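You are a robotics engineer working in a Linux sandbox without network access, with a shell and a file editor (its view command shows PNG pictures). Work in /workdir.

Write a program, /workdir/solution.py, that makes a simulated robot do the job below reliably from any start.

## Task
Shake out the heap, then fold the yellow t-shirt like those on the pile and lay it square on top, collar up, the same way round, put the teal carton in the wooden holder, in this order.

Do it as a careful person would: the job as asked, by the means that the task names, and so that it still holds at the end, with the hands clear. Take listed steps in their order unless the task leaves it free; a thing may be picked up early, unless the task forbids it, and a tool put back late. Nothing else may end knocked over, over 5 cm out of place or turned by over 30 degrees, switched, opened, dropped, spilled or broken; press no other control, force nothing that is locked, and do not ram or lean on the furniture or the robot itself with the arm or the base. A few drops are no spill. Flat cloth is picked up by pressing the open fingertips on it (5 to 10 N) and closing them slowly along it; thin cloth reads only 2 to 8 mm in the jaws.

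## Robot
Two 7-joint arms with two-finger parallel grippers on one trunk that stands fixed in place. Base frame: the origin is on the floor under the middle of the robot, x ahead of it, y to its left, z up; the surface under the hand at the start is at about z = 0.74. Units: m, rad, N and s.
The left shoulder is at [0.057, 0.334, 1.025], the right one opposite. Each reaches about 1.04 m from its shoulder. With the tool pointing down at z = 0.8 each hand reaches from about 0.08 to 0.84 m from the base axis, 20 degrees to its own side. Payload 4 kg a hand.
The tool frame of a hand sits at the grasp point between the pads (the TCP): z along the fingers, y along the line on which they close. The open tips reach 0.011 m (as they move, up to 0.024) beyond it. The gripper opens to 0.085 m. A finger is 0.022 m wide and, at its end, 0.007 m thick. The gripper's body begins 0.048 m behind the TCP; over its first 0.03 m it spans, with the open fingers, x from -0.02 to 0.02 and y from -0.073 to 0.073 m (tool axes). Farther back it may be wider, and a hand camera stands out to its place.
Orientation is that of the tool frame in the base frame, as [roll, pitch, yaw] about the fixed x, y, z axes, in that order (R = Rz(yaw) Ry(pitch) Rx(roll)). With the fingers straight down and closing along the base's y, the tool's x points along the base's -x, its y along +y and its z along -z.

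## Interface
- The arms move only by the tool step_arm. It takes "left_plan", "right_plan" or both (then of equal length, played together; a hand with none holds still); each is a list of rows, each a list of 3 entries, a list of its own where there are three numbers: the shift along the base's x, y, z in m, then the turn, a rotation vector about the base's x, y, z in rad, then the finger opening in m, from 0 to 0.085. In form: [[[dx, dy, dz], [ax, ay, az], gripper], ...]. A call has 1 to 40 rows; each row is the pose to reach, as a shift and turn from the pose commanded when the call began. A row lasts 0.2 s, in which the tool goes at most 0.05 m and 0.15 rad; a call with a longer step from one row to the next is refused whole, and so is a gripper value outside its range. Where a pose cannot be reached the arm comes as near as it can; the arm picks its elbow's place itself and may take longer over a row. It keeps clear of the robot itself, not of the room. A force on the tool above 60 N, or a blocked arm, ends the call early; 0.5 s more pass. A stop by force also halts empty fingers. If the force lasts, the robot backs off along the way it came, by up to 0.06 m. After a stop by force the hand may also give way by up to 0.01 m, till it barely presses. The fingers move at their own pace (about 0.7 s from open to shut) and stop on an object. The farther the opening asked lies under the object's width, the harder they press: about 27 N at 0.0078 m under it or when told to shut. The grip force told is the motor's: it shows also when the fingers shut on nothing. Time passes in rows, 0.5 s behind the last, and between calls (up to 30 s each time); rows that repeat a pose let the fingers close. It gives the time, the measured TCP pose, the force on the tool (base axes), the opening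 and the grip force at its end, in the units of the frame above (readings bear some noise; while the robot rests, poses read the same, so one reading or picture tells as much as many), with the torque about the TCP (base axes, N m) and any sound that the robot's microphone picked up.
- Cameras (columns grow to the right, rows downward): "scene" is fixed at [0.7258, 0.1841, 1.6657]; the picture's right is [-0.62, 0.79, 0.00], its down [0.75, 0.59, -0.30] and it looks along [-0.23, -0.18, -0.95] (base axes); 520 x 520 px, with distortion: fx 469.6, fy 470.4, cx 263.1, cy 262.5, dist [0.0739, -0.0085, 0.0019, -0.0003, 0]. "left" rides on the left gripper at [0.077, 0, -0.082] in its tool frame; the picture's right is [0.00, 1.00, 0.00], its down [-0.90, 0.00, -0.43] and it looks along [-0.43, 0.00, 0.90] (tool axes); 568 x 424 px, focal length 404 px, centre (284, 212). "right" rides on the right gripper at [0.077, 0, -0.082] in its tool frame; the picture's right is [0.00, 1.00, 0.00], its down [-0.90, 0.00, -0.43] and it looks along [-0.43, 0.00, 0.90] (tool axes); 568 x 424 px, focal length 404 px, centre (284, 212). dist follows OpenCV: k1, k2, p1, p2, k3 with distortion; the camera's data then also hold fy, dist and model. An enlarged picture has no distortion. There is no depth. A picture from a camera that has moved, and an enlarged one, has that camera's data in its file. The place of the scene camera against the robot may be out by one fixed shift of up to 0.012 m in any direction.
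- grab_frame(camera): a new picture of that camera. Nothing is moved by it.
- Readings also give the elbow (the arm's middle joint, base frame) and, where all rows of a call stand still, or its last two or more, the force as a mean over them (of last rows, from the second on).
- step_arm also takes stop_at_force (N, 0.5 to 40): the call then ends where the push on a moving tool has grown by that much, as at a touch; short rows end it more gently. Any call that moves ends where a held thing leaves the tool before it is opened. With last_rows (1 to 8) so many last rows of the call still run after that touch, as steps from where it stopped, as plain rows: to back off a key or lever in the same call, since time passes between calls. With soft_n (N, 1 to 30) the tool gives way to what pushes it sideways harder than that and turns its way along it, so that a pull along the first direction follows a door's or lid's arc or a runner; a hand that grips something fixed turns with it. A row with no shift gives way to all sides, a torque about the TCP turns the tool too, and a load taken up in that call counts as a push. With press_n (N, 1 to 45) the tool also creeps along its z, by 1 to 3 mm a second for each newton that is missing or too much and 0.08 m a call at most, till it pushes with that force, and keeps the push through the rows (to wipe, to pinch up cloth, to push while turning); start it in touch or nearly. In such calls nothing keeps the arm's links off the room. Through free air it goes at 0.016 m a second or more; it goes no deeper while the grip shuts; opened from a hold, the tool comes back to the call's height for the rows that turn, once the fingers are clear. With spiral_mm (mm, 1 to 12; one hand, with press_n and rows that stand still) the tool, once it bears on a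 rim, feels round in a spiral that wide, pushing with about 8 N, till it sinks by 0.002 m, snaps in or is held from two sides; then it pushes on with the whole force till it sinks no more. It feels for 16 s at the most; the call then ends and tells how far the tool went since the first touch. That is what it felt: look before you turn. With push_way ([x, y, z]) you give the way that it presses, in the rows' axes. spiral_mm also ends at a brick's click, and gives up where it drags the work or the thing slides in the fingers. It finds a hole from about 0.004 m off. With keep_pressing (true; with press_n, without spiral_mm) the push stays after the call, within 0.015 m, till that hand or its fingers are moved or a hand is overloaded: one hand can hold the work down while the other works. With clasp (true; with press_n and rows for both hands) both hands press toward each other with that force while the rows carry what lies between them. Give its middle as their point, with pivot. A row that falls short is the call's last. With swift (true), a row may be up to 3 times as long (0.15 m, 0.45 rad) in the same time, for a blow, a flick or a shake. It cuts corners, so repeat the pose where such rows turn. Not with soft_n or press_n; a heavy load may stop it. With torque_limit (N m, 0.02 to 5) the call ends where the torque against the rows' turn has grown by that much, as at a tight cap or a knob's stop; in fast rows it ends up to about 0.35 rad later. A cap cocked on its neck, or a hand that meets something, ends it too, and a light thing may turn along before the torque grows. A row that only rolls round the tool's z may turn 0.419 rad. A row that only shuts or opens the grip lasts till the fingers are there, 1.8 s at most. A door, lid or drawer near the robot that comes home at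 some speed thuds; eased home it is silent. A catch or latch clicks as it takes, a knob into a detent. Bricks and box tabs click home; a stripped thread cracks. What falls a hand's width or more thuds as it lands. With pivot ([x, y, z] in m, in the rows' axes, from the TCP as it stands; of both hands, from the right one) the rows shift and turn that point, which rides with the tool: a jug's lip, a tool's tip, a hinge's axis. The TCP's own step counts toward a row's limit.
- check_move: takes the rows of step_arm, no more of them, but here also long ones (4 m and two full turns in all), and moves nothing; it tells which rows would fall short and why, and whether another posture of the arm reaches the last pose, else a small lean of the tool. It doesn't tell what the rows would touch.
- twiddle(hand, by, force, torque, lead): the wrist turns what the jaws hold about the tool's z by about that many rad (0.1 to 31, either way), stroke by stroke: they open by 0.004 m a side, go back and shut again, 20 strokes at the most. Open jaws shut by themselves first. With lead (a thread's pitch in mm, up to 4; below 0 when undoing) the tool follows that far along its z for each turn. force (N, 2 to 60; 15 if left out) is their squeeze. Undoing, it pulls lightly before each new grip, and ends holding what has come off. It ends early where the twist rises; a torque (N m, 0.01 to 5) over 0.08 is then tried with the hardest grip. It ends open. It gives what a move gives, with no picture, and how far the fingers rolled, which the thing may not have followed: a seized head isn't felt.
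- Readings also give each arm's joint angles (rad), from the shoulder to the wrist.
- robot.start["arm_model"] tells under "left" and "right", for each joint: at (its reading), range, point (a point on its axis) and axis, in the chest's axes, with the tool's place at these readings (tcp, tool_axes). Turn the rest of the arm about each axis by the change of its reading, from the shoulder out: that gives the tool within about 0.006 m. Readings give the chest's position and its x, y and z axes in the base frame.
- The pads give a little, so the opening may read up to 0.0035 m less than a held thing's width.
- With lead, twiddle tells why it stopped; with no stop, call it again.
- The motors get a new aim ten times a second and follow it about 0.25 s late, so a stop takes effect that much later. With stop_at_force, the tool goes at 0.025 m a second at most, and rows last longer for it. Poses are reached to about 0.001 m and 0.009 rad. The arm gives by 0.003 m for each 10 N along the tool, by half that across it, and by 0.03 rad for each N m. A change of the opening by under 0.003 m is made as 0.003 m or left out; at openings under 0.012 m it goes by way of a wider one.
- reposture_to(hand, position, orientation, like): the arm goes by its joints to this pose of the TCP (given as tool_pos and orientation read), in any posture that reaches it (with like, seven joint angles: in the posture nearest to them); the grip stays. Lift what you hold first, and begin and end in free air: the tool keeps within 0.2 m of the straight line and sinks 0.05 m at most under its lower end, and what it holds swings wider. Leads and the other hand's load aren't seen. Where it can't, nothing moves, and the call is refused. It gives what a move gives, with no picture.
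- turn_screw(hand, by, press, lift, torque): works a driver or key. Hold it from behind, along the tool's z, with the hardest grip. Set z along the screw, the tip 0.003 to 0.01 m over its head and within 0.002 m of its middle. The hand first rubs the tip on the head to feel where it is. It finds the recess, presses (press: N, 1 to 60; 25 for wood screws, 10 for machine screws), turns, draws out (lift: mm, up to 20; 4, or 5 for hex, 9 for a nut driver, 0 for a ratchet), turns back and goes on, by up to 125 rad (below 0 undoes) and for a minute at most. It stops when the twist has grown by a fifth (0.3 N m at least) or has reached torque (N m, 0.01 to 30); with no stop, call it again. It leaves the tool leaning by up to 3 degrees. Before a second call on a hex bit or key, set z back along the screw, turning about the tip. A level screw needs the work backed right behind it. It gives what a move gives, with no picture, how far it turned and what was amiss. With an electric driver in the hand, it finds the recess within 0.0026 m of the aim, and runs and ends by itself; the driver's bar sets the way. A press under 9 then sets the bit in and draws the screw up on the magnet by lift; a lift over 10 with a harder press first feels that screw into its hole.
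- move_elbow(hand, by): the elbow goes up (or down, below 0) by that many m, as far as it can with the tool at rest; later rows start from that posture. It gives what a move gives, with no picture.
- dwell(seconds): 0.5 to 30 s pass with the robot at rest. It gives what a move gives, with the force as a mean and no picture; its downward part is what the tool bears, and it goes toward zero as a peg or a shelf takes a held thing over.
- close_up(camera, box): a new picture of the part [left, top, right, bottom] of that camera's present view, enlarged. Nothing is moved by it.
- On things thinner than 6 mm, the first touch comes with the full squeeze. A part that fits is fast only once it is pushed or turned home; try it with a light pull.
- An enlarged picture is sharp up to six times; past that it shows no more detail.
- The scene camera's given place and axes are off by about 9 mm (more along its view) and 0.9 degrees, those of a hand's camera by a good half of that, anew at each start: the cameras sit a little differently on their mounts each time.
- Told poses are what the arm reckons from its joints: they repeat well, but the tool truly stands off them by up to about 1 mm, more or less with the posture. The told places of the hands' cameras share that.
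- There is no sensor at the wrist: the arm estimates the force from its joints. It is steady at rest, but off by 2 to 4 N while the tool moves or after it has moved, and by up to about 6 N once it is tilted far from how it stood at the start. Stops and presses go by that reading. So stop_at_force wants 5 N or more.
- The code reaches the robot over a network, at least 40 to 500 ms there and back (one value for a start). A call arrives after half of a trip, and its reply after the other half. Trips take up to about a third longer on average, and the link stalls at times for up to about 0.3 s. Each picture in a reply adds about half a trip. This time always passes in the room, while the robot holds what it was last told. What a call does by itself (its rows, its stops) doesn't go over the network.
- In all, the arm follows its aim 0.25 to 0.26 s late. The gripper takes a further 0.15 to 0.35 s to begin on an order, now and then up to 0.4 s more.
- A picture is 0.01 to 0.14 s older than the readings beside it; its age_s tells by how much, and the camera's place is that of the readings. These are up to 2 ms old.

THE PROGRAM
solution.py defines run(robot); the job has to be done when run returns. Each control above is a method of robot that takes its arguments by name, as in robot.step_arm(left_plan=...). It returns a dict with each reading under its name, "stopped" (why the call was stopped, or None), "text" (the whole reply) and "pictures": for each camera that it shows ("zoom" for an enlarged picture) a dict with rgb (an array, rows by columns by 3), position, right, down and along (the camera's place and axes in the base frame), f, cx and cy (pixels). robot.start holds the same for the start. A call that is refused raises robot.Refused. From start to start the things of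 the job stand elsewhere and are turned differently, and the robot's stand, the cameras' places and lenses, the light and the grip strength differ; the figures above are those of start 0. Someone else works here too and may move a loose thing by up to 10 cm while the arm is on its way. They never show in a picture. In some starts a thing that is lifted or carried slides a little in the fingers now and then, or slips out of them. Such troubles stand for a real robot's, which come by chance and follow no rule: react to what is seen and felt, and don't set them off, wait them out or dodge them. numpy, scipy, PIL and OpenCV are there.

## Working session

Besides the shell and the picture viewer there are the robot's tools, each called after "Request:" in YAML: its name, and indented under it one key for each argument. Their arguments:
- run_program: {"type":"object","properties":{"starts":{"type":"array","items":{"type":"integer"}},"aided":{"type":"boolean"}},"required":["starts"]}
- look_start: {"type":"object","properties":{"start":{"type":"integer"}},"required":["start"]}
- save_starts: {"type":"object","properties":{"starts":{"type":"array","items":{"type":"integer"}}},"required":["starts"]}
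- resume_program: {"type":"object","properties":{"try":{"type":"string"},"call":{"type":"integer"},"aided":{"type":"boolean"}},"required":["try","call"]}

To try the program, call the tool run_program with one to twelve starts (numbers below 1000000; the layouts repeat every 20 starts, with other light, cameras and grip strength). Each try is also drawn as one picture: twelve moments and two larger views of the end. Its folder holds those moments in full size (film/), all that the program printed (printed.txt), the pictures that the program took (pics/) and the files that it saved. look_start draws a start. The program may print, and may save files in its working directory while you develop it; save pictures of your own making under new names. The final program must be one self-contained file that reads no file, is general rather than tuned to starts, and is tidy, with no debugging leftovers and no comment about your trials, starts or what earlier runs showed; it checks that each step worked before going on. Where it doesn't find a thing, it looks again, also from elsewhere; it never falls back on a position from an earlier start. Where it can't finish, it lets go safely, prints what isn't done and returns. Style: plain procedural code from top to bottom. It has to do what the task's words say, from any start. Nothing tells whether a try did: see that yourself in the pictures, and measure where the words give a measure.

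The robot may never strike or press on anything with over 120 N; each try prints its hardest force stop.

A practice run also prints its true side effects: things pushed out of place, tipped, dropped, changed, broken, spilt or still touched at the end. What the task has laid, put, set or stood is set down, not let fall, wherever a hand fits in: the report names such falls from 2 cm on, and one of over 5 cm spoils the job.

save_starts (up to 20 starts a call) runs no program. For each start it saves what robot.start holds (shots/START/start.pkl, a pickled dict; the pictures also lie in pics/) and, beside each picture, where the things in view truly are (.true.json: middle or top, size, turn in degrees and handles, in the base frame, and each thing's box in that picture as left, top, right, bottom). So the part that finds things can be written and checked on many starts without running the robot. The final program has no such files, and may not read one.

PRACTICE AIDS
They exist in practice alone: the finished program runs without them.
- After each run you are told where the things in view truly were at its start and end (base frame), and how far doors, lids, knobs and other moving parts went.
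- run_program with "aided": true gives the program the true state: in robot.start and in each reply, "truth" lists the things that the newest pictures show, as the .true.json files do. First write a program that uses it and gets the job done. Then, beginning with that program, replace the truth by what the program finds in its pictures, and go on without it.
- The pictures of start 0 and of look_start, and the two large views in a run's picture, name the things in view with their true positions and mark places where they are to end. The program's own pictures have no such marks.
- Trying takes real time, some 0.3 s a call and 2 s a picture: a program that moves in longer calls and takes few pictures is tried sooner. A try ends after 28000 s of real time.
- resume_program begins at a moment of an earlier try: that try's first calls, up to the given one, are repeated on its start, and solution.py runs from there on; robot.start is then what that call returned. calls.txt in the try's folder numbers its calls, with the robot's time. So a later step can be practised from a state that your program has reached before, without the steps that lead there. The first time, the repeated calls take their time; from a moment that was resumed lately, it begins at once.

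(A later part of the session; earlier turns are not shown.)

```bash
cd /workdir; cat dev/d_spread.py
```

```text
# ---------------------------------------------------------------- shaking the heap out

BODY = np.array([[-0.06, 0.145], [-0.43, 0.145], [-0.43, -0.145], [-0.06, -0.145]])
SLEEVE = np.array([[-0.07, 0.16], [-0.103, 0.226], [-0.176, 0.194], [-0.17, 0.16]])
SLEEVE_TIP = np.array([-0.1, 0.235])
LEAST_PRINT = 0.0003


def look_at_table(height=0.003):
    """Top view and mask of the loose shirt; no mask if it is not on the free part of the table."""
    shot = look_from((0.645, -0.04), 0.62, tilt=0.55)
    view = top_view(shot, height)
    found = blobs(yellow(view) & ~bot["board"], 0.004)
    bot['shot'] = shot  #DBG
    return view, found[0] if found else None


def see_shirt():
    mask = look_at_table()[1]
    if mask is None:
        raise Mishap("the shirt is not where it was")
    return mask


def edge_grip(mask, frame, point, angle, side):
    """(spot, way out) on the cloth's edge nearest to a point of the pattern's left half, or its mirror image."""
    out = heading(frame[2] + side * angle)
    return nearest_edge(mask, from_frame(frame, np.multiply(point, [1, side]))) - 0.01 * out, out


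def pair_grips(left, right):
    """The plan to pinch two (spot, way out) and hang the shirt from them without twisting it."""
    swing = wrap(np.pi / 2 - bearing(left[0] - right[0]))
    if abs(swing) > 1.95:
        return np.inf, None

    def yaw_cost(hand):
        return lambda yaw: 0.2 * (abs(yaw + swing) - np.pi / 2) ** 2 + 0.4 * ((yaw + swing) * SIDE[hand] > 0)

    cost, poses = plan_pinch({"left": (*left, yaw_cost("left")), "right": (*right, yaw_cost("right"))})
    return cost + 0.3 * swing ** 2, poses


def edge_grips(mask, one, other, turn_over):
    """The plan to take the shirt by the ends of an edge, so that it is laid with the other or the same face up."""
    lies_left = (GRID[mask].mean(axis=0) - other[0]) @ left_of(one[0] - other[0]) > 0
    return pair_grips(one, other) if lies_left == turn_over else pair_grips(other, one)


def shoulder_grips(mask, frame, turn_over):
    return pair_grips(*(edge_grip(mask, frame, (-0.05, 0.15), 0.47, SIDE[hand] * (1 if turn_over else -1))
                        for hand in HANDS))


def side_grips(mask, frame, turn_over):
    """The plan to take the shirt by a shoulder and the hem below it, so that it is laid crosswise."""
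    plans = [edge_grips(mask, edge_grip(mask, frame, (-0.047, 0.14), 0.47, side),
                        edge_grip(mask, frame, (-LENGTH - 0.02, HALF_WIDTH + 0.02), 2.36, side), turn_over)
             for side in (1, -1)]
    return min(plans, key=lambda plan: plan[0])


def corner_grips(mask, dice):
    """The plan to take a crumpled shirt by two neighbouring corners, or a heap by one."""
    corners = [(point - 0.014 * out, out, share) for point, out, share in hull_corners(mask)]
    plans = []
    if max(np.linalg.norm(a[0] - b[0]) for a in corners for b in corners) > 0.35:
        for a, b in zip(corners, corners[1:] + corners[:1]):
            span = np.linalg.norm(a[0] - b[0])
            merit = 8 * (a[2] + b[2]) + 5 * abs(span - 0.3) + 2 * (max(a[0][0], b[0][0]) < 0.6) + dice()
            if 0.2 < span < 0.44:
                plans += [(merit + 0.2 * cost, poses) for cost, poses in (pair_grips(a[:2], b[:2]), pair_grips(b[:2], a[:2]))]
    for corner, hand in itertools.product(corners, HANDS):
        cost, poses = plan_pinch({hand: (*corner[:2], facing(0))})
        plans.append((20 + 10 * corner[2] + 0.2 * cost + 2 * (hand == "left") + dice(), poses))
    return min(plans, key=lambda plan: plan[0])


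def choose_grips(mask, frame, overlap, front_up):
    """Where to take the shirt next, on the way to its lying flat, face down, with the collar toward the robot.

    A kind of grip that has been used twice in a row is passed over.
    """
    collar, misfit = (frame, 0) if overlap > 0.85 else find_shoulders(mask)
    log('CHOOSE overlap %.2f misfit %.4f front %d' % (overlap, misfit, front_up), np.round(frame, 2), np.round(collar, 2))  #DBG
    used = bot["grips used"]
    for kind, suits, plan in (("shoulders", misfit < 0.0045 and not front_up, lambda: shoulder_grips(mask, collar, False)),
                              ("side", overlap > 0.76, lambda: side_grips(mask, frame, front_up)),
                              ("collar", misfit < 0.0045, lambda: min((shoulder_grips(mask, collar, turn_over)
                                                                       for turn_over in (False, True)),
                                                                      key=lambda found: found[0]))):
        poses = plan()[1] if suits and used[-2:] != [kind, kind] else None
        if poses:
            used.append(kind)
            return poses
    used.append("corners")
    return corner_grips(mask, lambda: bot["dice"].uniform(0, 0.3 * len(used)))[1]


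def ready_frame(mask):
    """The frame of a shirt that lies open with its collar out and toward the robot, else None."""
    frame, _ = fit_pattern(mask, [np.pi])
    collar, misfit = find_shoulders(mask)
    along, across = into_frame(frame, collar[:2])
    beyond = edge_distance(filled(from_frame(frame, PATTERN)))[mask].max()
    log('READY angle %.2f body %.3f misfit %.4f along %.3f across %.3f turn %.2f beyond %.3f' % (wrap(frame[2] - np.pi), covered(mask, frame, BODY), misfit, along, across, wrap(collar[2] - frame[2]), beyond))  #DBG
    if (abs(wrap(frame[2] - np.pi)) < 0.25 and covered(mask, frame, BODY) > 0.96 and beyond < 0.04
            and misfit < 0.0045 and abs(along) < 0.025 and abs(across) < 0.02):
        return np.append(from_frame(frame, [along, across / 2]), frame[2])
    return None


def shake_out_or_accept(view, mask):
    """The shirt's frame if it lies ready for folding; else it is shaken out and laid down once more."""
    frame, overlap = fit_pattern(mask, np.arange(8) * np.pi / 4)
    front_up = area(printed(view, mask)) > LEAST_PRINT
    ready = ready_frame(mask) if overlap > 0.8 and not front_up else None
    if ready is not None:
        show('flat', ready)  #DBG
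        return ready
    poses = choose_grips(mask, frame, overlap, front_up)
    dump('lay_' + bot['grips used'][-1][:4], bot['shot'], view, [np.array([p[0][:2] + TIP * p[1][:2, 2], p[0][:2] + TIP * p[1][:2, 2] + (0.04 if h == 'left' else 0.015) * heading(p[2])]) for h, p in (poses or {}).items()])  #DBG
    if pinch(poses):
        lay_out(poses) if len(poses) == 2 else trail_out(*poses)
    return None


# ---------------------------------------------------------------- smoothing it out

def zone(frame, along=(-1, 1), across=(-1, 1)):
    """The part of the top view between these bounds in a frame."""
    x, y = np.moveaxis(into_frame(frame, GRID), -1, 0)
    return (x > min(along)) & (x < max(along)) & (y > min(across)) & (y < max(across))


def take(mask, grips, inset):
    """Pinch the shirt inside its outermost points for {hand: (zone, way out, camera's side)}; gives the poses and inset.

    After a miss it looks again and goes farther in.
    """
    for depth in inset + np.array([0.0, 0.007, 0.014]):
        _, poses = plan_pinch({hand: (farthest(mask & part, out) - depth * out, out, facing(side))
                               for hand, (part, out, side) in grips.items()})
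        if pinch(poses):
            return poses, depth
        mask = see_shirt()
    raise Mishap("the cloth will not be pinched")


def take_far_corners(mask, angle):
    return take(mask, {hand: (True, heading(angle + SIDE[hand] * np.pi / 4), angle - SIDE[hand] * np.pi / 4)
                       for hand in HANDS}, 0.016)


def draw(targets, ways):
    """Draw held cloth along the table to these places and leave it there."""
    carry({hand: [holding(at(spot, 0.015), bot["goal"][hand][1]) for spot in (held(hand), target)]
           for hand, target in targets.items()}, pace=0.015)
    let_go({hand: 0.02 * way for hand, way in ways.items()})


def flip_sleeves(mask, frame, hands):
    """Lift sleeves that lie tucked in and set them down moving inward, so that their ends trail out."""
    inward = {hand: heading(frame[2] + SIDE[hand] * np.pi / 2) for hand in hands}
    poses, _ = take(mask, {hand: (zone(frame, across=-SIDE[hand] * np.array([0.155, 0.165])),
                                  heading(frame[2] - SIDE[hand] * 0.5), SIDE[hand] * np.pi / 2) for hand in hands}, 0.01)
    path = ((0.015, 0.015, 0.06), (0.04, 0.02, 0.105), (0.04, 0.02, 0.105), (0.025, 0.035, 0.08), (0.005, 0.075, 0.025))
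    carry({hand: [holding(at(held(hand)[:2] - back * heading(frame[2]) + across * inward[hand], height), poses[hand][1])
                  for back, across, height in path] for hand in hands}, pace=0.025)
    let_go({hand: -0.01 * inward[hand] for hand in hands})


def pull_sleeves(mask, frame, hands):
    """Draw the sleeves out flat by their tips."""
    ways = {hand: heading(frame[2] - SIDE[hand] * 1.35) for hand in hands}
    _, inset = take(mask, {hand: (zone(frame, (-0.22, 0)), ways[hand], 0) for hand in hands}, 0.01)
    draw({hand: from_frame(frame, SLEEVE_TIP * [1, -SIDE[hand]]) - (inset - 0.005) * ways[hand] for hand in hands}, ways)


def pull_hem(mask, frame):
    """Draw the body out flat by the corners of the hem."""
    _, inset = take_far_corners(mask, wrap(frame[2] + np.pi))
    corner = np.array([-LENGTH, HALF_WIDTH]) + 0.6 * inset * np.array([1, -1])
    draw({hand: from_frame(frame, corner * [1, -SIDE[hand]]) for hand in HANDS},
         {hand: -heading(frame[2]) for hand in HANDS})


def smooth_shirt(mask, frame):
    """Bring out sleeves that are tucked in; gives the mask and frame of the flat shirt."""
    for _ in range(2):
        tucked = [hand for hand in HANDS if covered(mask, frame, SLEEVE * [1, -SIDE[hand]]) < 0.85]
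        log('SLEEVES', [covered(mask, frame, SLEEVE * [1, -SIDE[hand]]) for hand in HANDS])  #DBG
        if not tucked:
            break
        flip_sleeves(mask, frame, tucked)
        mask = see_shirt()
        show('flip', frame)  #DBG
        pull_sleeves(mask, frame, tucked)
        mask = see_shirt()
        show('pull', frame)  #DBG
        if covered(mask, frame, BODY) < 0.97:
            pull_hem(mask, frame)
            mask = see_shirt()
            show('hem', frame)  #DBG
        frame = ready_frame(mask)
        if frame is None:
            raise Mishap("the shirt got out of shape")
    return mask, frame


def show(name, frame=None, marks=None):  #DBG
    dump(name, bot['shot'], top_view(bot['shot']), marks or ([] if frame is None else [from_frame(frame, PATTERN)[[0, 2, 4, 5, 6, 7, 9, 10, 11, 12, 14]][k] for k in range(11)]))  #DBG
```

```bash
cd /workdir; cat dev/e_fold.py dev/h_run.py
```

```text
# ---------------------------------------------------------------- folding

def arc(start, end, rise):
    """The way of an edge that is folded over from one spot to another."""
    return [at(start + (0.25 - 0.25 * np.cos(np.pi * share) + 0.5 * share) * (end - start),
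               rise * np.linalg.norm(end - start) * np.sin(np.pi * share) + 0.018 * share)
            for share in np.linspace(0, 1, 7)[1:]]


def fold_side(mask, frame, side, width):
    """Fold one side onto the back, held by the cuff and by the corner of the hem."""
    near, far = HANDS[::side]
    poses, _ = take(mask, {near: (zone(frame, (-0.128, -0.118)), heading(frame[2] + side * np.pi / 2), 0),
                           far: (zone(frame, (-1, -0.3)), heading(frame[2] + side * 2.0), 0)}, 0.011)
    log('POSES', {h: (round(p[2], 2), round(np.arccos(-p[1][2, 2]), 2), jaws(h)) for h, p in poses.items()})  #DBG
    paths = {}
    for hand, taken_up, rise in ((near, 0.014, 0.39), (far, 0.002, 0.6)):
        along, across = into_frame(frame, held(hand)[:2])
        end = from_frame(frame, [along, side * (width + taken_up) - across])
        paths[hand] = [holding(point, poses[hand][1]) for point in arc(held(hand)[:2], end, rise)]
    carry(paths, pace=0.03)
    let_go({hand: 0.025 * heading(frame[2] - side * np.pi / 2) for hand in HANDS})


def fold_collar_over(mask, frame, length):
    """Draw the shirt nearer by its shoulders and lay the upper half over the lower, so that it comes to this length."""
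    upper, lower = (GRID[mask & zone(frame, along)].mean(axis=0) for along in ((-0.12, -0.03), (-0.42, -0.3)))
    frame = np.append(upper, bearing(lower - upper))
    hem = into_frame(frame, farthest(mask & zone(frame, across=(-0.03, 0.03)), heading(frame[2])))[0]
    poses, _ = take(mask, {hand: (zone(frame, across=SIDE[hand] * np.array([0.066, 0.074])), -heading(frame[2]),
                                  frame[2] + SIDE[hand] * np.pi / 2) for hand in HANDS}, 0.012)
    start = np.mean([into_frame(frame, held(hand)[:2])[0] for hand in HANDS])
    end = hem + 2 * length - 0.533
    log('COLLAR', frame, start, hem, end, [jaws(h) for h in HANDS])  #DBG
    path = ((start - 0.01, 0.04, 0), (start - 0.08, 0.1, 0), (start, 0.125, 0.1), (start + 0.12, 0.125, 0.25),
            (end - 0.08, 0.1, 0.4), (end - 0.02, 0.06, 0.5), (end, 0.035, 0.5))
    carry({hand: [holding(at(from_frame(frame, [along, SIDE[hand] * 0.07]), height), turn([0, -pitch, 0]) @ poses[hand][1])
                  for along, height, pitch in path] for hand in HANDS}, pace=0.035)
    let_go({hand: 0.02 * heading(frame[2]) for hand in HANDS})


def fold_shirt(mask, frame):
    _, length, width, _ = bot["pile"]
    for side in (-1, 1):
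        fold_side(mask, frame, side, width)
        mask = see_shirt()
        show('side', marks=[from_frame(frame, [[0, s * width / 2], [-0.44, s * width / 2]]) for s in (1, -1)])  #DBG
        log('STICKS', side, (side * into_frame(frame, GRID[mask])[:, 1]).max() - width / 2)  #DBG
        if (side * into_frame(frame, GRID[mask])[:, 1]).max() > width / 2 + 0.03:
            raise Mishap("a side did not stay folded")
    fold_collar_over(mask, frame, length)


def see_folded():
    """Mask, frame and length of the folded shirt, which has to be square, of the pile's size and print up."""
    _, pile_length, pile_width, _ = bot["pile"]
    view, mask = look_at_table(0.015)
    if mask is None or area(printed(view, mask)) < LEAST_PRINT:
        raise Mishap("the front is not on top")
    frame, length, width = box_frame(mask, 0.0)
    off_centre = into_frame(frame, GRID[printed(view, mask)].mean(axis=0))[1]
    dump('folded', bot['shot'], view, [from_frame(frame, rectangle(length, width)[[0, 1, 2, 3, 0]])])  #DBG
    log('FOLDED', frame, length, width, area(mask) / length / width, off_centre, truly(frame))  #DBG
    if (abs(length - pile_length) > 0.03 or abs(width - pile_width) > 0.03 or abs(off_centre) > 0.025
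            or area(mask) < 0.8 * length * width):
        raise Mishap("the fold is not neat")
    return mask, frame, length


def truly(frame):  #DBG
    t = bot['truth'].get('yellow t-shirt')  #DBG
    return t and ({k: np.round(into_frame(frame, np.array(t[k])[..., :2]), 3).tolist() for k in ('corners', 'own_corners', 'neck')}, t['top_z'])  #DBG


# ---------------------------------------------------------------- the pile

SCOOP = 0.05


def height_of(shots, mask):
    """The height at which two pictures agree best over a part of the top view."""
    reds = [cv2.GaussianBlur(shot["rgb"][..., 0].astype(np.float32), (0, 0), 1) for shot in shots]

    def agreement(height):
        points = np.column_stack([GRID[mask], np.full(mask.sum(), TABLE + height)])
        return np.corrcoef([ndimage.map_coordinates(red, project(shot, points)[::-1], order=1)
                            for red, shot in zip(reds, shots)])[0, 1]

    return max(np.arange(0.01, 0.15, 0.001), key=agreement)


def pile_mask(view):
    """The stack of yellow shirts that lies on the blue board, or None."""
    blue = board_blue(view)
    for mask in blobs(yellow(view), 0.02):
        distance = edge_distance(mask)
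        if blue[(distance > 0.002) & (distance < 0.02)].mean() > 0.2:
            return mask
    return None


def survey_pile():
    """Note the pile's frame (toward the collar), length, width and height, and where its board lies."""
    for spot in LOOKOUTS:
        shots = [look_from(spot, 0.5)]
        mask = pile_mask(top_view(shots[0], 0.04))
        if mask is None:
            continue
        shots.append(look_from(GRID[mask].mean(axis=0) - [0.03, 0], 0.5))
        height = height_of(shots, cv2.erode(mask.astype(np.uint8), disc(0.03)) > 0)
        view = top_view(shots[1], height - 0.008)
        mask = pile_mask(view)
        if mask is not None and printed(view, mask).any():
            found = box_frame(mask, bearing(GRID[mask].mean(axis=0) - GRID[printed(view, mask)].mean(axis=0)))
            bot["pile"] = *found, height
            bot["board"] = zone(found[0], (-0.15, 0.15), (-found[2] / 2 - 0.11, 1))
            dump('pile', shots[1], view, [from_frame(found[0], rectangle(*found[1:])[[0, 1, 2, 3, 0]])], pile=1, other=shots[0])  #DBG
            log('PILE', found, height, bot['truth'].get('folded yellow t-shirt'))  #DBG
            return
    raise Failed("the pile is nowhere to be seen")


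def scoop(mask, frame, along):
    """Slide a finger of each hand under a side of the folded shirt and clamp all its layers."""
    poses, slides = {}, {}
    for hand in HANDS:
        toward = frame[2] - SIDE[hand] * 0.95
        axes = aim(toward + SIDE[hand] * np.pi / 2, 0.8, toward)
        lower_tip = axes @ [0, -np.sign(axes[2, 1]) * (SCOOP / 2 + 0.007), 0.019]
        edge = farthest(mask & zone(frame, (along - 0.01, along + 0.01)), heading(frame[2] + SIDE[hand] * np.pi / 2))
        poses[hand] = at(edge - 0.018 * heading(toward), 0.004) - lower_tip, axes
        slides[hand] = 0.026 * np.append(heading(toward), 0)
    move({hand: [(point + offset, axes, SCOOP) for offset in ([0, 0.05 * SIDE[hand], 0.14], 0.06 * UP)]
          for hand, (point, axes) in poses.items()}, pace=0.09)
    move({hand: (point, axes, None) for hand, (point, axes) in poses.items()}, pace=0.02)
    move({hand: (None, None, None) for hand in HANDS}, rest=2, press_n=4, push_way=[0, 0, -1])
    move({hand: (bot["goal"][hand][0] + slides[hand], None, None) for hand in HANDS}, pace=0.006)
    carry({hand: (None, None, 0.0) for hand in HANDS})


def carry_to_pile(mask, frame, length):
    """Lift the folded shirt by its sides below the shoulders and lay it on the pile, fold first."""
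    pile, _, _, top = bot["pile"]
    scoop(mask, frame, length / 2 - 0.095)
    holds = {hand: into_frame(frame, held(hand)[:2]) for hand in HANDS}
    attitudes = {hand: turn(-frame[2] * UP) @ bot["goal"][hand][1] for hand in HANDS}
    log('HOLDS', holds, length, [jaws(h) for h in HANDS])  #DBG

    def stations(frame, path):
        return {hand: [holding(at(from_frame(frame, holds[hand] - [back, 0]), height),
                               turn(frame[2] * UP) @ turn([0, -pitch, 0]) @ attitudes[hand])
                       for back, height, pitch in path] for hand in HANDS}

    carry(stations(frame, [(0.02, 0.07, 0.3), (0.07, 0.15, 0.6), (0.12, top + 0.205, 0.6)]), pace=0.025)
    carry(stations(pile, [(0.17, top + 0.205, 0.6)]), pace=0.03, rest=2)
    carry(stations(pile, [(0.17, top + 0.155, 0.6), (0.125, top + 0.125, 0.6), (0.045, top + 0.085, 0.6),
                          (-0.005, top + 0.058, 0.55), (0.007, top + 0.02, 0.1)]), pace=0.015)
    move({hand: (None, None, 0.03) for hand in HANDS})
    move({hand: [(point + np.append(-0.05 * unit(axes[:2, 2]), height), None, None) for height in (0.01, 0.08)]
          for hand, (point, axes, _) in bot["goal"].items()}, pace=0.02)


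def look_at_pile():
    """Two pictures of the pile, the second from straight above."""
    return [look_from(bot["pile"][0][:2] - offset, 0.5) for offset in ([0.03, 0.12], [0.03, 0])]


def lies_on_pile():
    """Whether the shirt lies flat and square on the pile, with its print in the middle."""
    pile, length, width, top = bot["pile"]
    shots = look_at_pile()
    height = height_of(shots, filled(from_frame(pile, rectangle(length - 0.08, width - 0.06))))
    view = top_view(shots[1], top + 0.015)
    mask = next((mask for mask in blobs(yellow(view), 0.02) if sample(mask, pile[None, :2])[0] > 0.5), None)
    dump('done', shots[1], view, [from_frame(pile, rectangle(length, width)[[0, 1, 2, 3, 0]])], pile=1, other=shots[0], frame=bot['pile'])  #DBG
    if mask is None or area(printed(view, mask)) < LEAST_PRINT:
        return False
    beyond = (abs(into_frame(pile, GRID[mask])) - [length / 2, width / 2]).max()
    along, across = into_frame(pile, GRID[printed(view, mask)].mean(axis=0))
    log('DONE beyond %.3f print %.3f %.3f height %.3f' % (beyond, along, across, height - top), truly(pile))  #DBG
    return 0.012 < height - top < 0.06 and beyond < 0.025 and abs(across) < 0.025 and along < 0


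def take_off_pile():
    """Pinch the shirt where it lies highest on the pile and lay it out on the table again."""
    pile, length, width, top = bot["pile"]
    shots = look_at_pile()
    spots = [from_frame(pile, [along * length, across * width]) for along in (-0.3, 0, 0.3) for across in (-0.25, 0.25)]
    heights = [height_of(shots, np.linalg.norm(GRID - spot, axis=2) < 0.03) for spot in spots]
    log('OFFPILE', np.round(heights, 3), top)  #DBG
    if max(heights) < top + 0.01:
        raise Mishap("the shirt is nowhere to be seen")
    if pinch(plan_pinch({"left": (at(spots[np.argmax(heights)], top + 0.015), heading(np.pi / 2), facing(0))})[1]):
        trail_out("left")


# ---------------------------------------------------------------- the job

def fold_onto_pile():
    """Shake the shirt out until it lies ready, fold it and lay it on the pile; start over where a step goes wrong."""
    troubled = False
    for _ in range(24):
        if bot["reading"]["time"] > 800: break  #DBG
        try:
            if troubled:
                recover()
            troubled = False
            view, mask = look_at_table()
            if mask is None:
                take_off_pile()
                continue
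            frame = shake_out_or_accept(view, mask)
            if frame is None:
                continue
            fold_shirt(*smooth_shirt(mask, frame))
            carry_to_pile(*see_folded())
            if lies_on_pile():
                return
            log('NOT NEAT'); return  #DBG
            take_off_pile()
        except Mishap as mishap:
            log('MISHAP', mishap, bot['reading']['time'])  #DBG
            troubled = True
    raise Failed("the t-shirt would not be folded neatly")


def run(robot):
    begin(robot)
    to_do = ["the t-shirt is not folded on the pile", "the carton is not in the holder"]
    try:
        for hand in HANDS:
            settle_posture(hand)
        calibrate(LOOKOUTS[0])
        survey_pile()
        try: fold_onto_pile()  #DBG
        except Failed: print('shirt failed'); recover()  #DBG
        to_do.pop(0)
        stow_carton()
        to_do.pop(0)
    except (Failed, Mishap, robot.Refused) as trouble:
        print(f"Not done, as {trouble}: {'; '.join(to_do)}.")
    move({hand: rest_pose(hand) for hand in HANDS})
```

```bash
cd /workdir; cat dev/f_carton.py; cat dev/seq.sh dev/done.py dev/grid.py dev/lib.py dev/mk.sh dev/r.sh dev/snap.py dev/e24.py; bash dev/seq.sh 031
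```

```text
# ---------------------------------------------------------------- the carton

BOARD, HOLDER_FLOOR, HOLDER_RIM, HOLDER_WALL, CARTON_HEIGHT = 0.009, 0.013, 0.027, 0.006, 0.028
GRIP_DEPTH = 0.014
LOOKOUTS = ((0.61, 0.3), (0.6, 0.44), (0.6, 0.12), (0.74, 0.3))


def teal(view):
    hue, saturation, value = hsv(view)
    coloured = (hue > 165) & (hue < 199) & (saturation > 0.16)
    strong = cv2.morphologyEx((coloured & (saturation > 0.35)).astype(np.uint8), cv2.MORPH_OPEN, disc(0.002))
    glare = (value > 1.12) & (cv2.dilate(strong, disc(0.04)) > 0)
    return cv2.morphologyEx((coloured | glare).astype(np.uint8), cv2.MORPH_OPEN, disc(0.004)) > 0


def wooden(view):
    hue, saturation, _ = hsv(view)
    return (hue > 12) & (hue < 39) & (saturation > 0.22) & (saturation < 0.66)


def board_blue(view):
    hue, saturation, _ = hsv(view)
    return (hue > 200) & (hue < 230) & (saturation > 0.13)


def find_box(shot, colour, low, high, shortest, longest):
    """(frame, length, width) of an upright box of this colour between two heights, or None."""
    masks = [ndimage.binary_fill_holes(cv2.morphologyEx(colour(top_view(shot, height)).astype(np.uint8),
                                                        cv2.MORPH_CLOSE, disc(0.004))) for height in (low, high)]
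    for mask in blobs(cv2.morphologyEx((masks[0] & masks[1]).astype(np.uint8), cv2.MORPH_OPEN, disc(0.006)), 0.001):
        frame, length, width = box_frame(mask, 0.0)
        if width > length:
            frame, length, width = box_frame(mask, np.pi / 2)
        if shortest < length < longest and 1.3 < length / width < 2.8 and area(mask) > 0.88 * length * width:
            return frame, length, width
    return None


def find_holder(shot):
    return find_box(shot, wooden, BOARD, HOLDER_RIM, 0.09, 0.14)


def find_carton(shot):
    """(frame, length, width, height of its foot) of the carton, or None."""
    found = find_box(shot, teal, BOARD + 0.01, CARTON_HEIGHT, 0.05, 0.085)
    if found is None:
        return None
    around = from_frame(found[0], along_edges(rectangle(found[1] + 0.03, found[2] + 0.03)))
    on_board, in_holder = (sample(colour(top_view(shot, BOARD)), around).mean() for colour in (board_blue, wooden))
    foot = HOLDER_FLOOR if in_holder > 0.4 else BOARD if on_board > 0.3 else 0.0
    found = find_box(shot, teal, foot, foot + CARTON_HEIGHT, 0.05, 0.085)
    return found and (*found, foot)


def still_there(shot, carton):
    """Whether all the teal near a carton lies within its outline, however much of it glare hides."""
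    frame, length, width, foot = carton
    places = into_frame(frame, GRID[teal(top_view(shot, foot + CARTON_HEIGHT / 2))])
    beyond = (abs(places) - [length / 2, width / 2]).max(axis=1)
    return np.sum(beyond < 0.012) > max(100, 10 * np.sum((beyond > 0.012) & (beyond < 0.04)))


def search(find, name):
    """Look for a thing from one place after the other."""
    for spot in LOOKOUTS:
        shot = look_from(spot, 0.48)
        found = find(shot)
        dump('look', shot, top_view(shot, 0.03), [from_frame(found[0], rectangle(*found[1:3])[[0, 1, 2, 3, 0]])] if found else [], pile=1)  #DBG
        if found:
            return found
    raise Failed(f"the {name} is nowhere to be seen")


def over_box(frame, height, crosswise, opening=None):
    """The station with the fingertips at this height over a box, the jaws closing on its ends or its sides."""
    axes = aim(wrap(frame[2] + (0 if crosswise else np.pi / 2) + 0.8, np.pi) - 0.8)
    return at(frame, height + (0.018 if crosswise else 0.013)), axes, opening


def take_carton(carton, crosswise):
    """Grip the carton after a last look from just above it; gives its width in the jaws, or None."""
    for _ in range(4):
        move({"left": over_box(carton[0], 0.125, crosswise, OPEN)}, pace=0.09, rest=1)
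        shot = picture()
        before, carton = carton, find_carton(shot) or (carton if still_there(shot, carton) else None)
        dump('look', shot, top_view(shot, 0.037), [from_frame(carton[0], rectangle(*carton[1:3])[[0, 1, 2, 3, 0]])] if carton else [], pile=1)  #DBG
        log('CARTON', before, carton, bot['truth'].get('teal carton'))  #DBG
        if carton is None:
            return None
        if np.linalg.norm(carton[0][:2] - before[0][:2]) < 0.02:
            break
    frame, length, width, foot = carton
    span, top = width if crosswise else length, foot + CARTON_HEIGHT
    move({"left": over_box(frame, top + 0.012, crosswise, min(span + 0.02, OPEN))})
    if not move({"left": over_box(frame, top - GRIP_DEPTH, crosswise)}, pace=0.005, stop_at_force=8):
        move({"left": (None, None, span - 0.01)})
        if abs(jaws("left") - span) < 0.007:
            return jaws("left")
    move({"left": (None, None, OPEN)})
    shift(["left"], 0.1 * UP)
    return None


def set_carton_down(holder, crosswise, span):
    """Carry the gripped carton to the holder and let it go once it stands."""
    tips = CARTON_HEIGHT - GRIP_DEPTH
    shift(["left"], 0.035 * UP, pace=0.02)
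    move({"left": over_box(holder, HOLDER_RIM + tips + 0.017, crosswise)}, pace=0.03)
    if jaws("left") > span - 0.003:
        move({"left": over_box(holder, HOLDER_FLOOR + tips - 0.004, crosswise)}, pace=0.003, stop_at_force=5)
    move({"left": (None, None, min(span + 0.012, OPEN))})
    shift(["left"], 0.1 * UP)


def stow_carton():
    for attempt in range(7):
        holder, length, width = search(find_holder, "holder")
        carton = find_carton(picture()) or search(find_carton, "carton")
        log('HOLDER', holder, length, width, bot['truth'].get('wooden holder'), carton)  #DBG
        corners_in_holder = into_frame(holder, from_frame(carton[0], rectangle(*carton[1:3])))
        if np.all(abs(corners_in_holder) < np.array([length, width]) / 2 - HOLDER_WALL + 0.002):
            return
        ends = from_frame(carton[0], [[way * (carton[1] / 2 + 0.012), 0] for way in (-1, 1)])
        hemmed_in = np.all(abs(into_frame(holder, ends)) < np.array([length, width]) / 2 + 0.01, axis=1).any()
        crosswise = hemmed_in != (attempt in (3, 4))
        span = take_carton(carton, crosswise)
        if span:
            set_carton_down(holder, crosswise, span)
    raise Failed("the carton will not go into the holder")
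#!/bin/bash
cd /workdir; for d in $(ls -d runs/$1_start* | sort -t t -k3 -n); do echo -n "== ${d##*start}: "; grep -e DUMP -e MISHAP -e MISSED -e 'NOT NEAT' $d/log.txt | sed 's/DUMP [0-9]*_//; s/ {.*//; s/lay_//; s/MISHAP \(.*\) [0-9.]*$/[\1]/' | tr '\n' ' ' | tr -s ' '; echo; done
exec(open('/workdir/dev/lib.py').read())
# true-scale views of the finished piles in the frame of the true top shirt
ims=[]
for d in sorted(glob.glob(f'/workdir/runs/{sys.argv[1]}_start*'),key=lambda s:int(s.split('start')[1])):
    fs=sorted(glob.glob(d+'/*done.pkl'))
    if not fs: continue
    p=load(sorted(glob.glob(d+'/*pile.pkl'))[0]); t=p['truth']['folded yellow t-shirt']
    D=load(fs[-1]); fr=np.array([*t['centre'][:2],np.radians(t['yaw']+90)])
    a,b=np.mgrid[0.16:-0.16:-0.0008,0.16:-0.16:-0.0008]
    P=from_frame(fr,np.dstack([a,b])); u,v=project(D['shot'],np.dstack([P,np.full(a.shape,0.805)]))
    im=cv2.remap(D['shot']['rgb'],u.astype(np.float32),v.astype(np.float32),cv2.INTER_CUBIC)[:,:,::-1].copy()
    px=lambda q:tuple(np.round((0.16-np.array(q)[::-1])/0.0008).astype(int).tolist())
    for g,c in ((0,(255,0,0)),(0.015,(0,0,255)),(-0.025,(0,160,0))):
        cv2.rectangle(im,px([0.1145+g,0.0945+g]),px([-0.1145-g,-0.0945-g]),c,1)
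    s=D['truth'].get('yellow t-shirt')
    if s:
        C=into_frame(fr,np.array(s['corners'])[:,:2])
        for q in C: cv2.circle(im,px(q),3,(0,0,255),-1)
        cv2.circle(im,px(into_frame(fr,s['neck'][:2])),3,(255,0,255),-1)
        print(d.split('start')[1],'pile err',np.round(into_frame(fr,D['frame'][0][:2]),3),round(D['frame'][0][2]-fr[2],2),np.round(D['frame'][1:],3),'x',np.round(np.sort(C[:,0]),3),'y',np.round(np.sort(C[:,1]),3),'neck',np.round(into_frame(fr,s['neck'][:2]),3),s['top_z'])
    cv2.putText(im,d.split('start')[1],(3,15),0,0.6,(0,0,255),2); ims.append(im)
mont(ims,min(4,len(ims)))
import sys,glob,os,cv2,numpy as np,re
run=sys.argv[1]; pat=sys.argv[2]; w=int(sys.argv[3]) if len(sys.argv)>3 else 260
only=sys.argv[4].split(',') if len(sys.argv)>4 else None
rows=[]
for d in sorted(glob.glob(f'/workdir/runs/{run}_start*'),key=lambda s:int(s.split('start')[1])):
    if only and d.split('start')[1] not in only: continue
    fs=[f for f in sorted(glob.glob(d+'/*.png'),key=os.path.basename) if re.search(pat,os.path.basename(f))]
    ims=[]
    for f in fs:
        i=cv2.imread(f); h=int(w*310/340); k=min(w/i.shape[1],h/i.shape[0]); i=cv2.resize(i,None,fx=k,fy=k,interpolation=cv2.INTER_AREA if k<1 else cv2.INTER_CUBIC)
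        c=np.zeros((h,w,3),np.uint8); c[:i.shape[0],:i.shape[1]]=i[:h,:w]
        cv2.putText(c,d.split('start')[1]+' '+os.path.basename(f)[:-4],(2,h-4),0,0.42,(0,0,255),1); ims.append(c)
    if ims: rows.append(ims)
n=max(map(len,rows)); per=max(1,2000//(n*w)) 
if n*w>2000:
    c=2000//w; rows=[r[i:i+c] for r in rows for i in range(0,len(r),c)]; n=c
R=[np.hstack(r+[np.zeros_like(r[0])]*(n-len(r))) for r in rows]
while len(R)%per: R.append(np.zeros_like(R[0]))
cv2.imwrite('/workdir/view/m.jpg',np.vstack([np.hstack(R[i:i+per]) for i in range(0,len(R),per)]),[cv2.IMWRITE_JPEG_QUALITY,90])
import os,sys,glob,pickle
_cwd=os.getcwd(); os.makedirs('/tmp/fake',exist_ok=True); os.chdir('/tmp/fake')
exec(''.join(open(f).read() for f in sorted(glob.glob('/workdir/dev/[a-h]_*.py'))))
os.chdir(_cwd)
def load(f):
    d=pickle.load(open(f,'rb'))
    if isinstance(d,dict) and 'shot' in d and 'axes' not in d['shot']: d['shot']['axes']=np.column_stack([d['shot'][k] for k in ('right','down','along')])
    return d
def bgr(view): return np.clip(view[:,:,::-1]*215,0,255).astype(np.uint8).copy()
def mont(ims,c,name='/workdir/view/m.jpg'):
    ims=list(ims)
    while len(ims)%c: ims.append(ims[0]*0)
    cv2.imwrite(name,np.vstack([np.hstack(ims[i:i+c]) for i in range(0,len(ims),c)]),[cv2.IMWRITE_JPEG_QUALITY,90])
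#!/bin/bash
cd /workdir; cat dev/[a-h]_*.py "$@" > solution.py
#!/bin/bash
# usage: r.sh width [pattern]  : montage + short log of the last run
cd /workdir; date; d=$(ls -d runs/* | tail -1); n=$(basename $d | cut -c1-3); python3 dev/grid.py $n "${2:-^[0-9]}" ${1:-400}
grep -v -e '^  rows' -e 'e0.00[0-9] r0.0[0-3].*\] $' -e '^DUMP.*mid' $d/log.txt | sed "s/np.float64//g; s/array//g; s/\([0-9]\.[0-9][0-9][0-9][0-9]\)[0-9]*/\1/g; s/{'own_corners.*'lies_open'/open/" | cut -c1-260; tail -3 $d/calls.txt | head -1; tail -3 $d/printed.txt

def snap(name):
    r = bot['robot'].grab_frame(camera='scene')
    t = [t for t in r['truth'] if t['name'] == 'yellow t-shirt']
    log(name, [t[0][k] for k in ('own_corners', 'neck', 'top_z')] if t else '')
    bot['n'] = bot.get('n', 0) + 1
    cv2.imwrite('%02d_%s.png' % (bot['n'], name), cv2.resize(r['pictures']['scene']['rgb'][:, :, ::-1], None, fx=0.75, fy=0.75))

def result():
    pile = bot['pile'][0]
    shot = look_from((0.62, 0.42), 0.5)
    dump('pile', shot, top_view(shot, 0.07), [from_frame(pile, rectangle(0.229, 0.189)[[0, 1, 2, 3, 0]])], pile=1)
    t = bot['truth'].get('yellow t-shirt')
    if t: log('RESULT', {k: np.round(into_frame(pile, np.array(t[k])[..., :2]), 3).tolist() for k in ('corners', 'own_corners', 'neck')}, t['top_z'])

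def run(robot):
    begin(robot)
    bot['mount'] = np.array([3, 2.1, -1.1, -1.1, 6, -1.9]) / 1000
    bot['pile'] = np.array([0.6499, 0.4432, -0.0809]), 0.221, 0.1825, 0.047
    bot['board'] = zone(bot['pile'][0], (-0.15, 0.15), (-0.2, 1))
    carry_to_pile(*see_folded())
    log(lies_on_pile())
== 0: pile corn corn corn shou flat flip pull hem side side folded done NOT NEAT look look look look look look 
== 1: pile corn corn side corn side shou flat [the shirt is not where it was] flat flip pull [an arm was held up] shou flat flip pull hem [the shirt got out of shape] side shou shou flat side side folded done look look look 
== 2: pile corn corn side shou flat side side folded done look look look 
== 3: pile corn shou corn corn shou flat flip pull hem side side folded done look look look 
== 4: pile corn corn coll side shou flat side side folded done NOT NEAT look look look 
== 7: pile corn corn corn corn coll side shou flat flip pull hem [the shirt got out of shape] side shou flat side side [the cloth slipped] corn corn shou side shou flat flip pull hem side side folded done look look look 
== 13: pile corn corn corn side shou flat side side folded done look look look 
== 14: pile corn corn corn side shou flat flip pull hem [the shirt got out of shape] shou flat [the shirt is not where it was] flat [the shirt is not where it was] flat [the shirt is not where it was] flat [the shirt is not where it was] flat [the shirt is not where it was] flat [the shirt is not where it was] flat [the shirt is not where it was] flat [the shirt is not where it was] flat [the shirt is not where it was] flat [the shirt is not where it was] flat [the shirt is not where it was] flat [the shirt is not where it was] flat [the shirt is not where it was] flat [the shirt is not where it was] flat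 [the shirt is not where it was] flat [the shirt is not where it was] flat [the shirt is not where it was] look look look 
== 15: pile corn corn corn shou flat flip pull hem side side MISSED folded done look look look 
== 16: pile corn corn coll side shou flat flip pull hem [the shirt got out of shape] side shou flat flip pull hem side side MISSED folded done look look look 
== 17: pile corn corn corn coll side MISSED side shou flat flip pull hem [the shirt got out of shape] side shou shou side shou shou side shou shou side look look look 
== 18: pile corn corn coll side MISSED side shou shou side shou shou side shou shou side shou shou side shou shou look look look 
```

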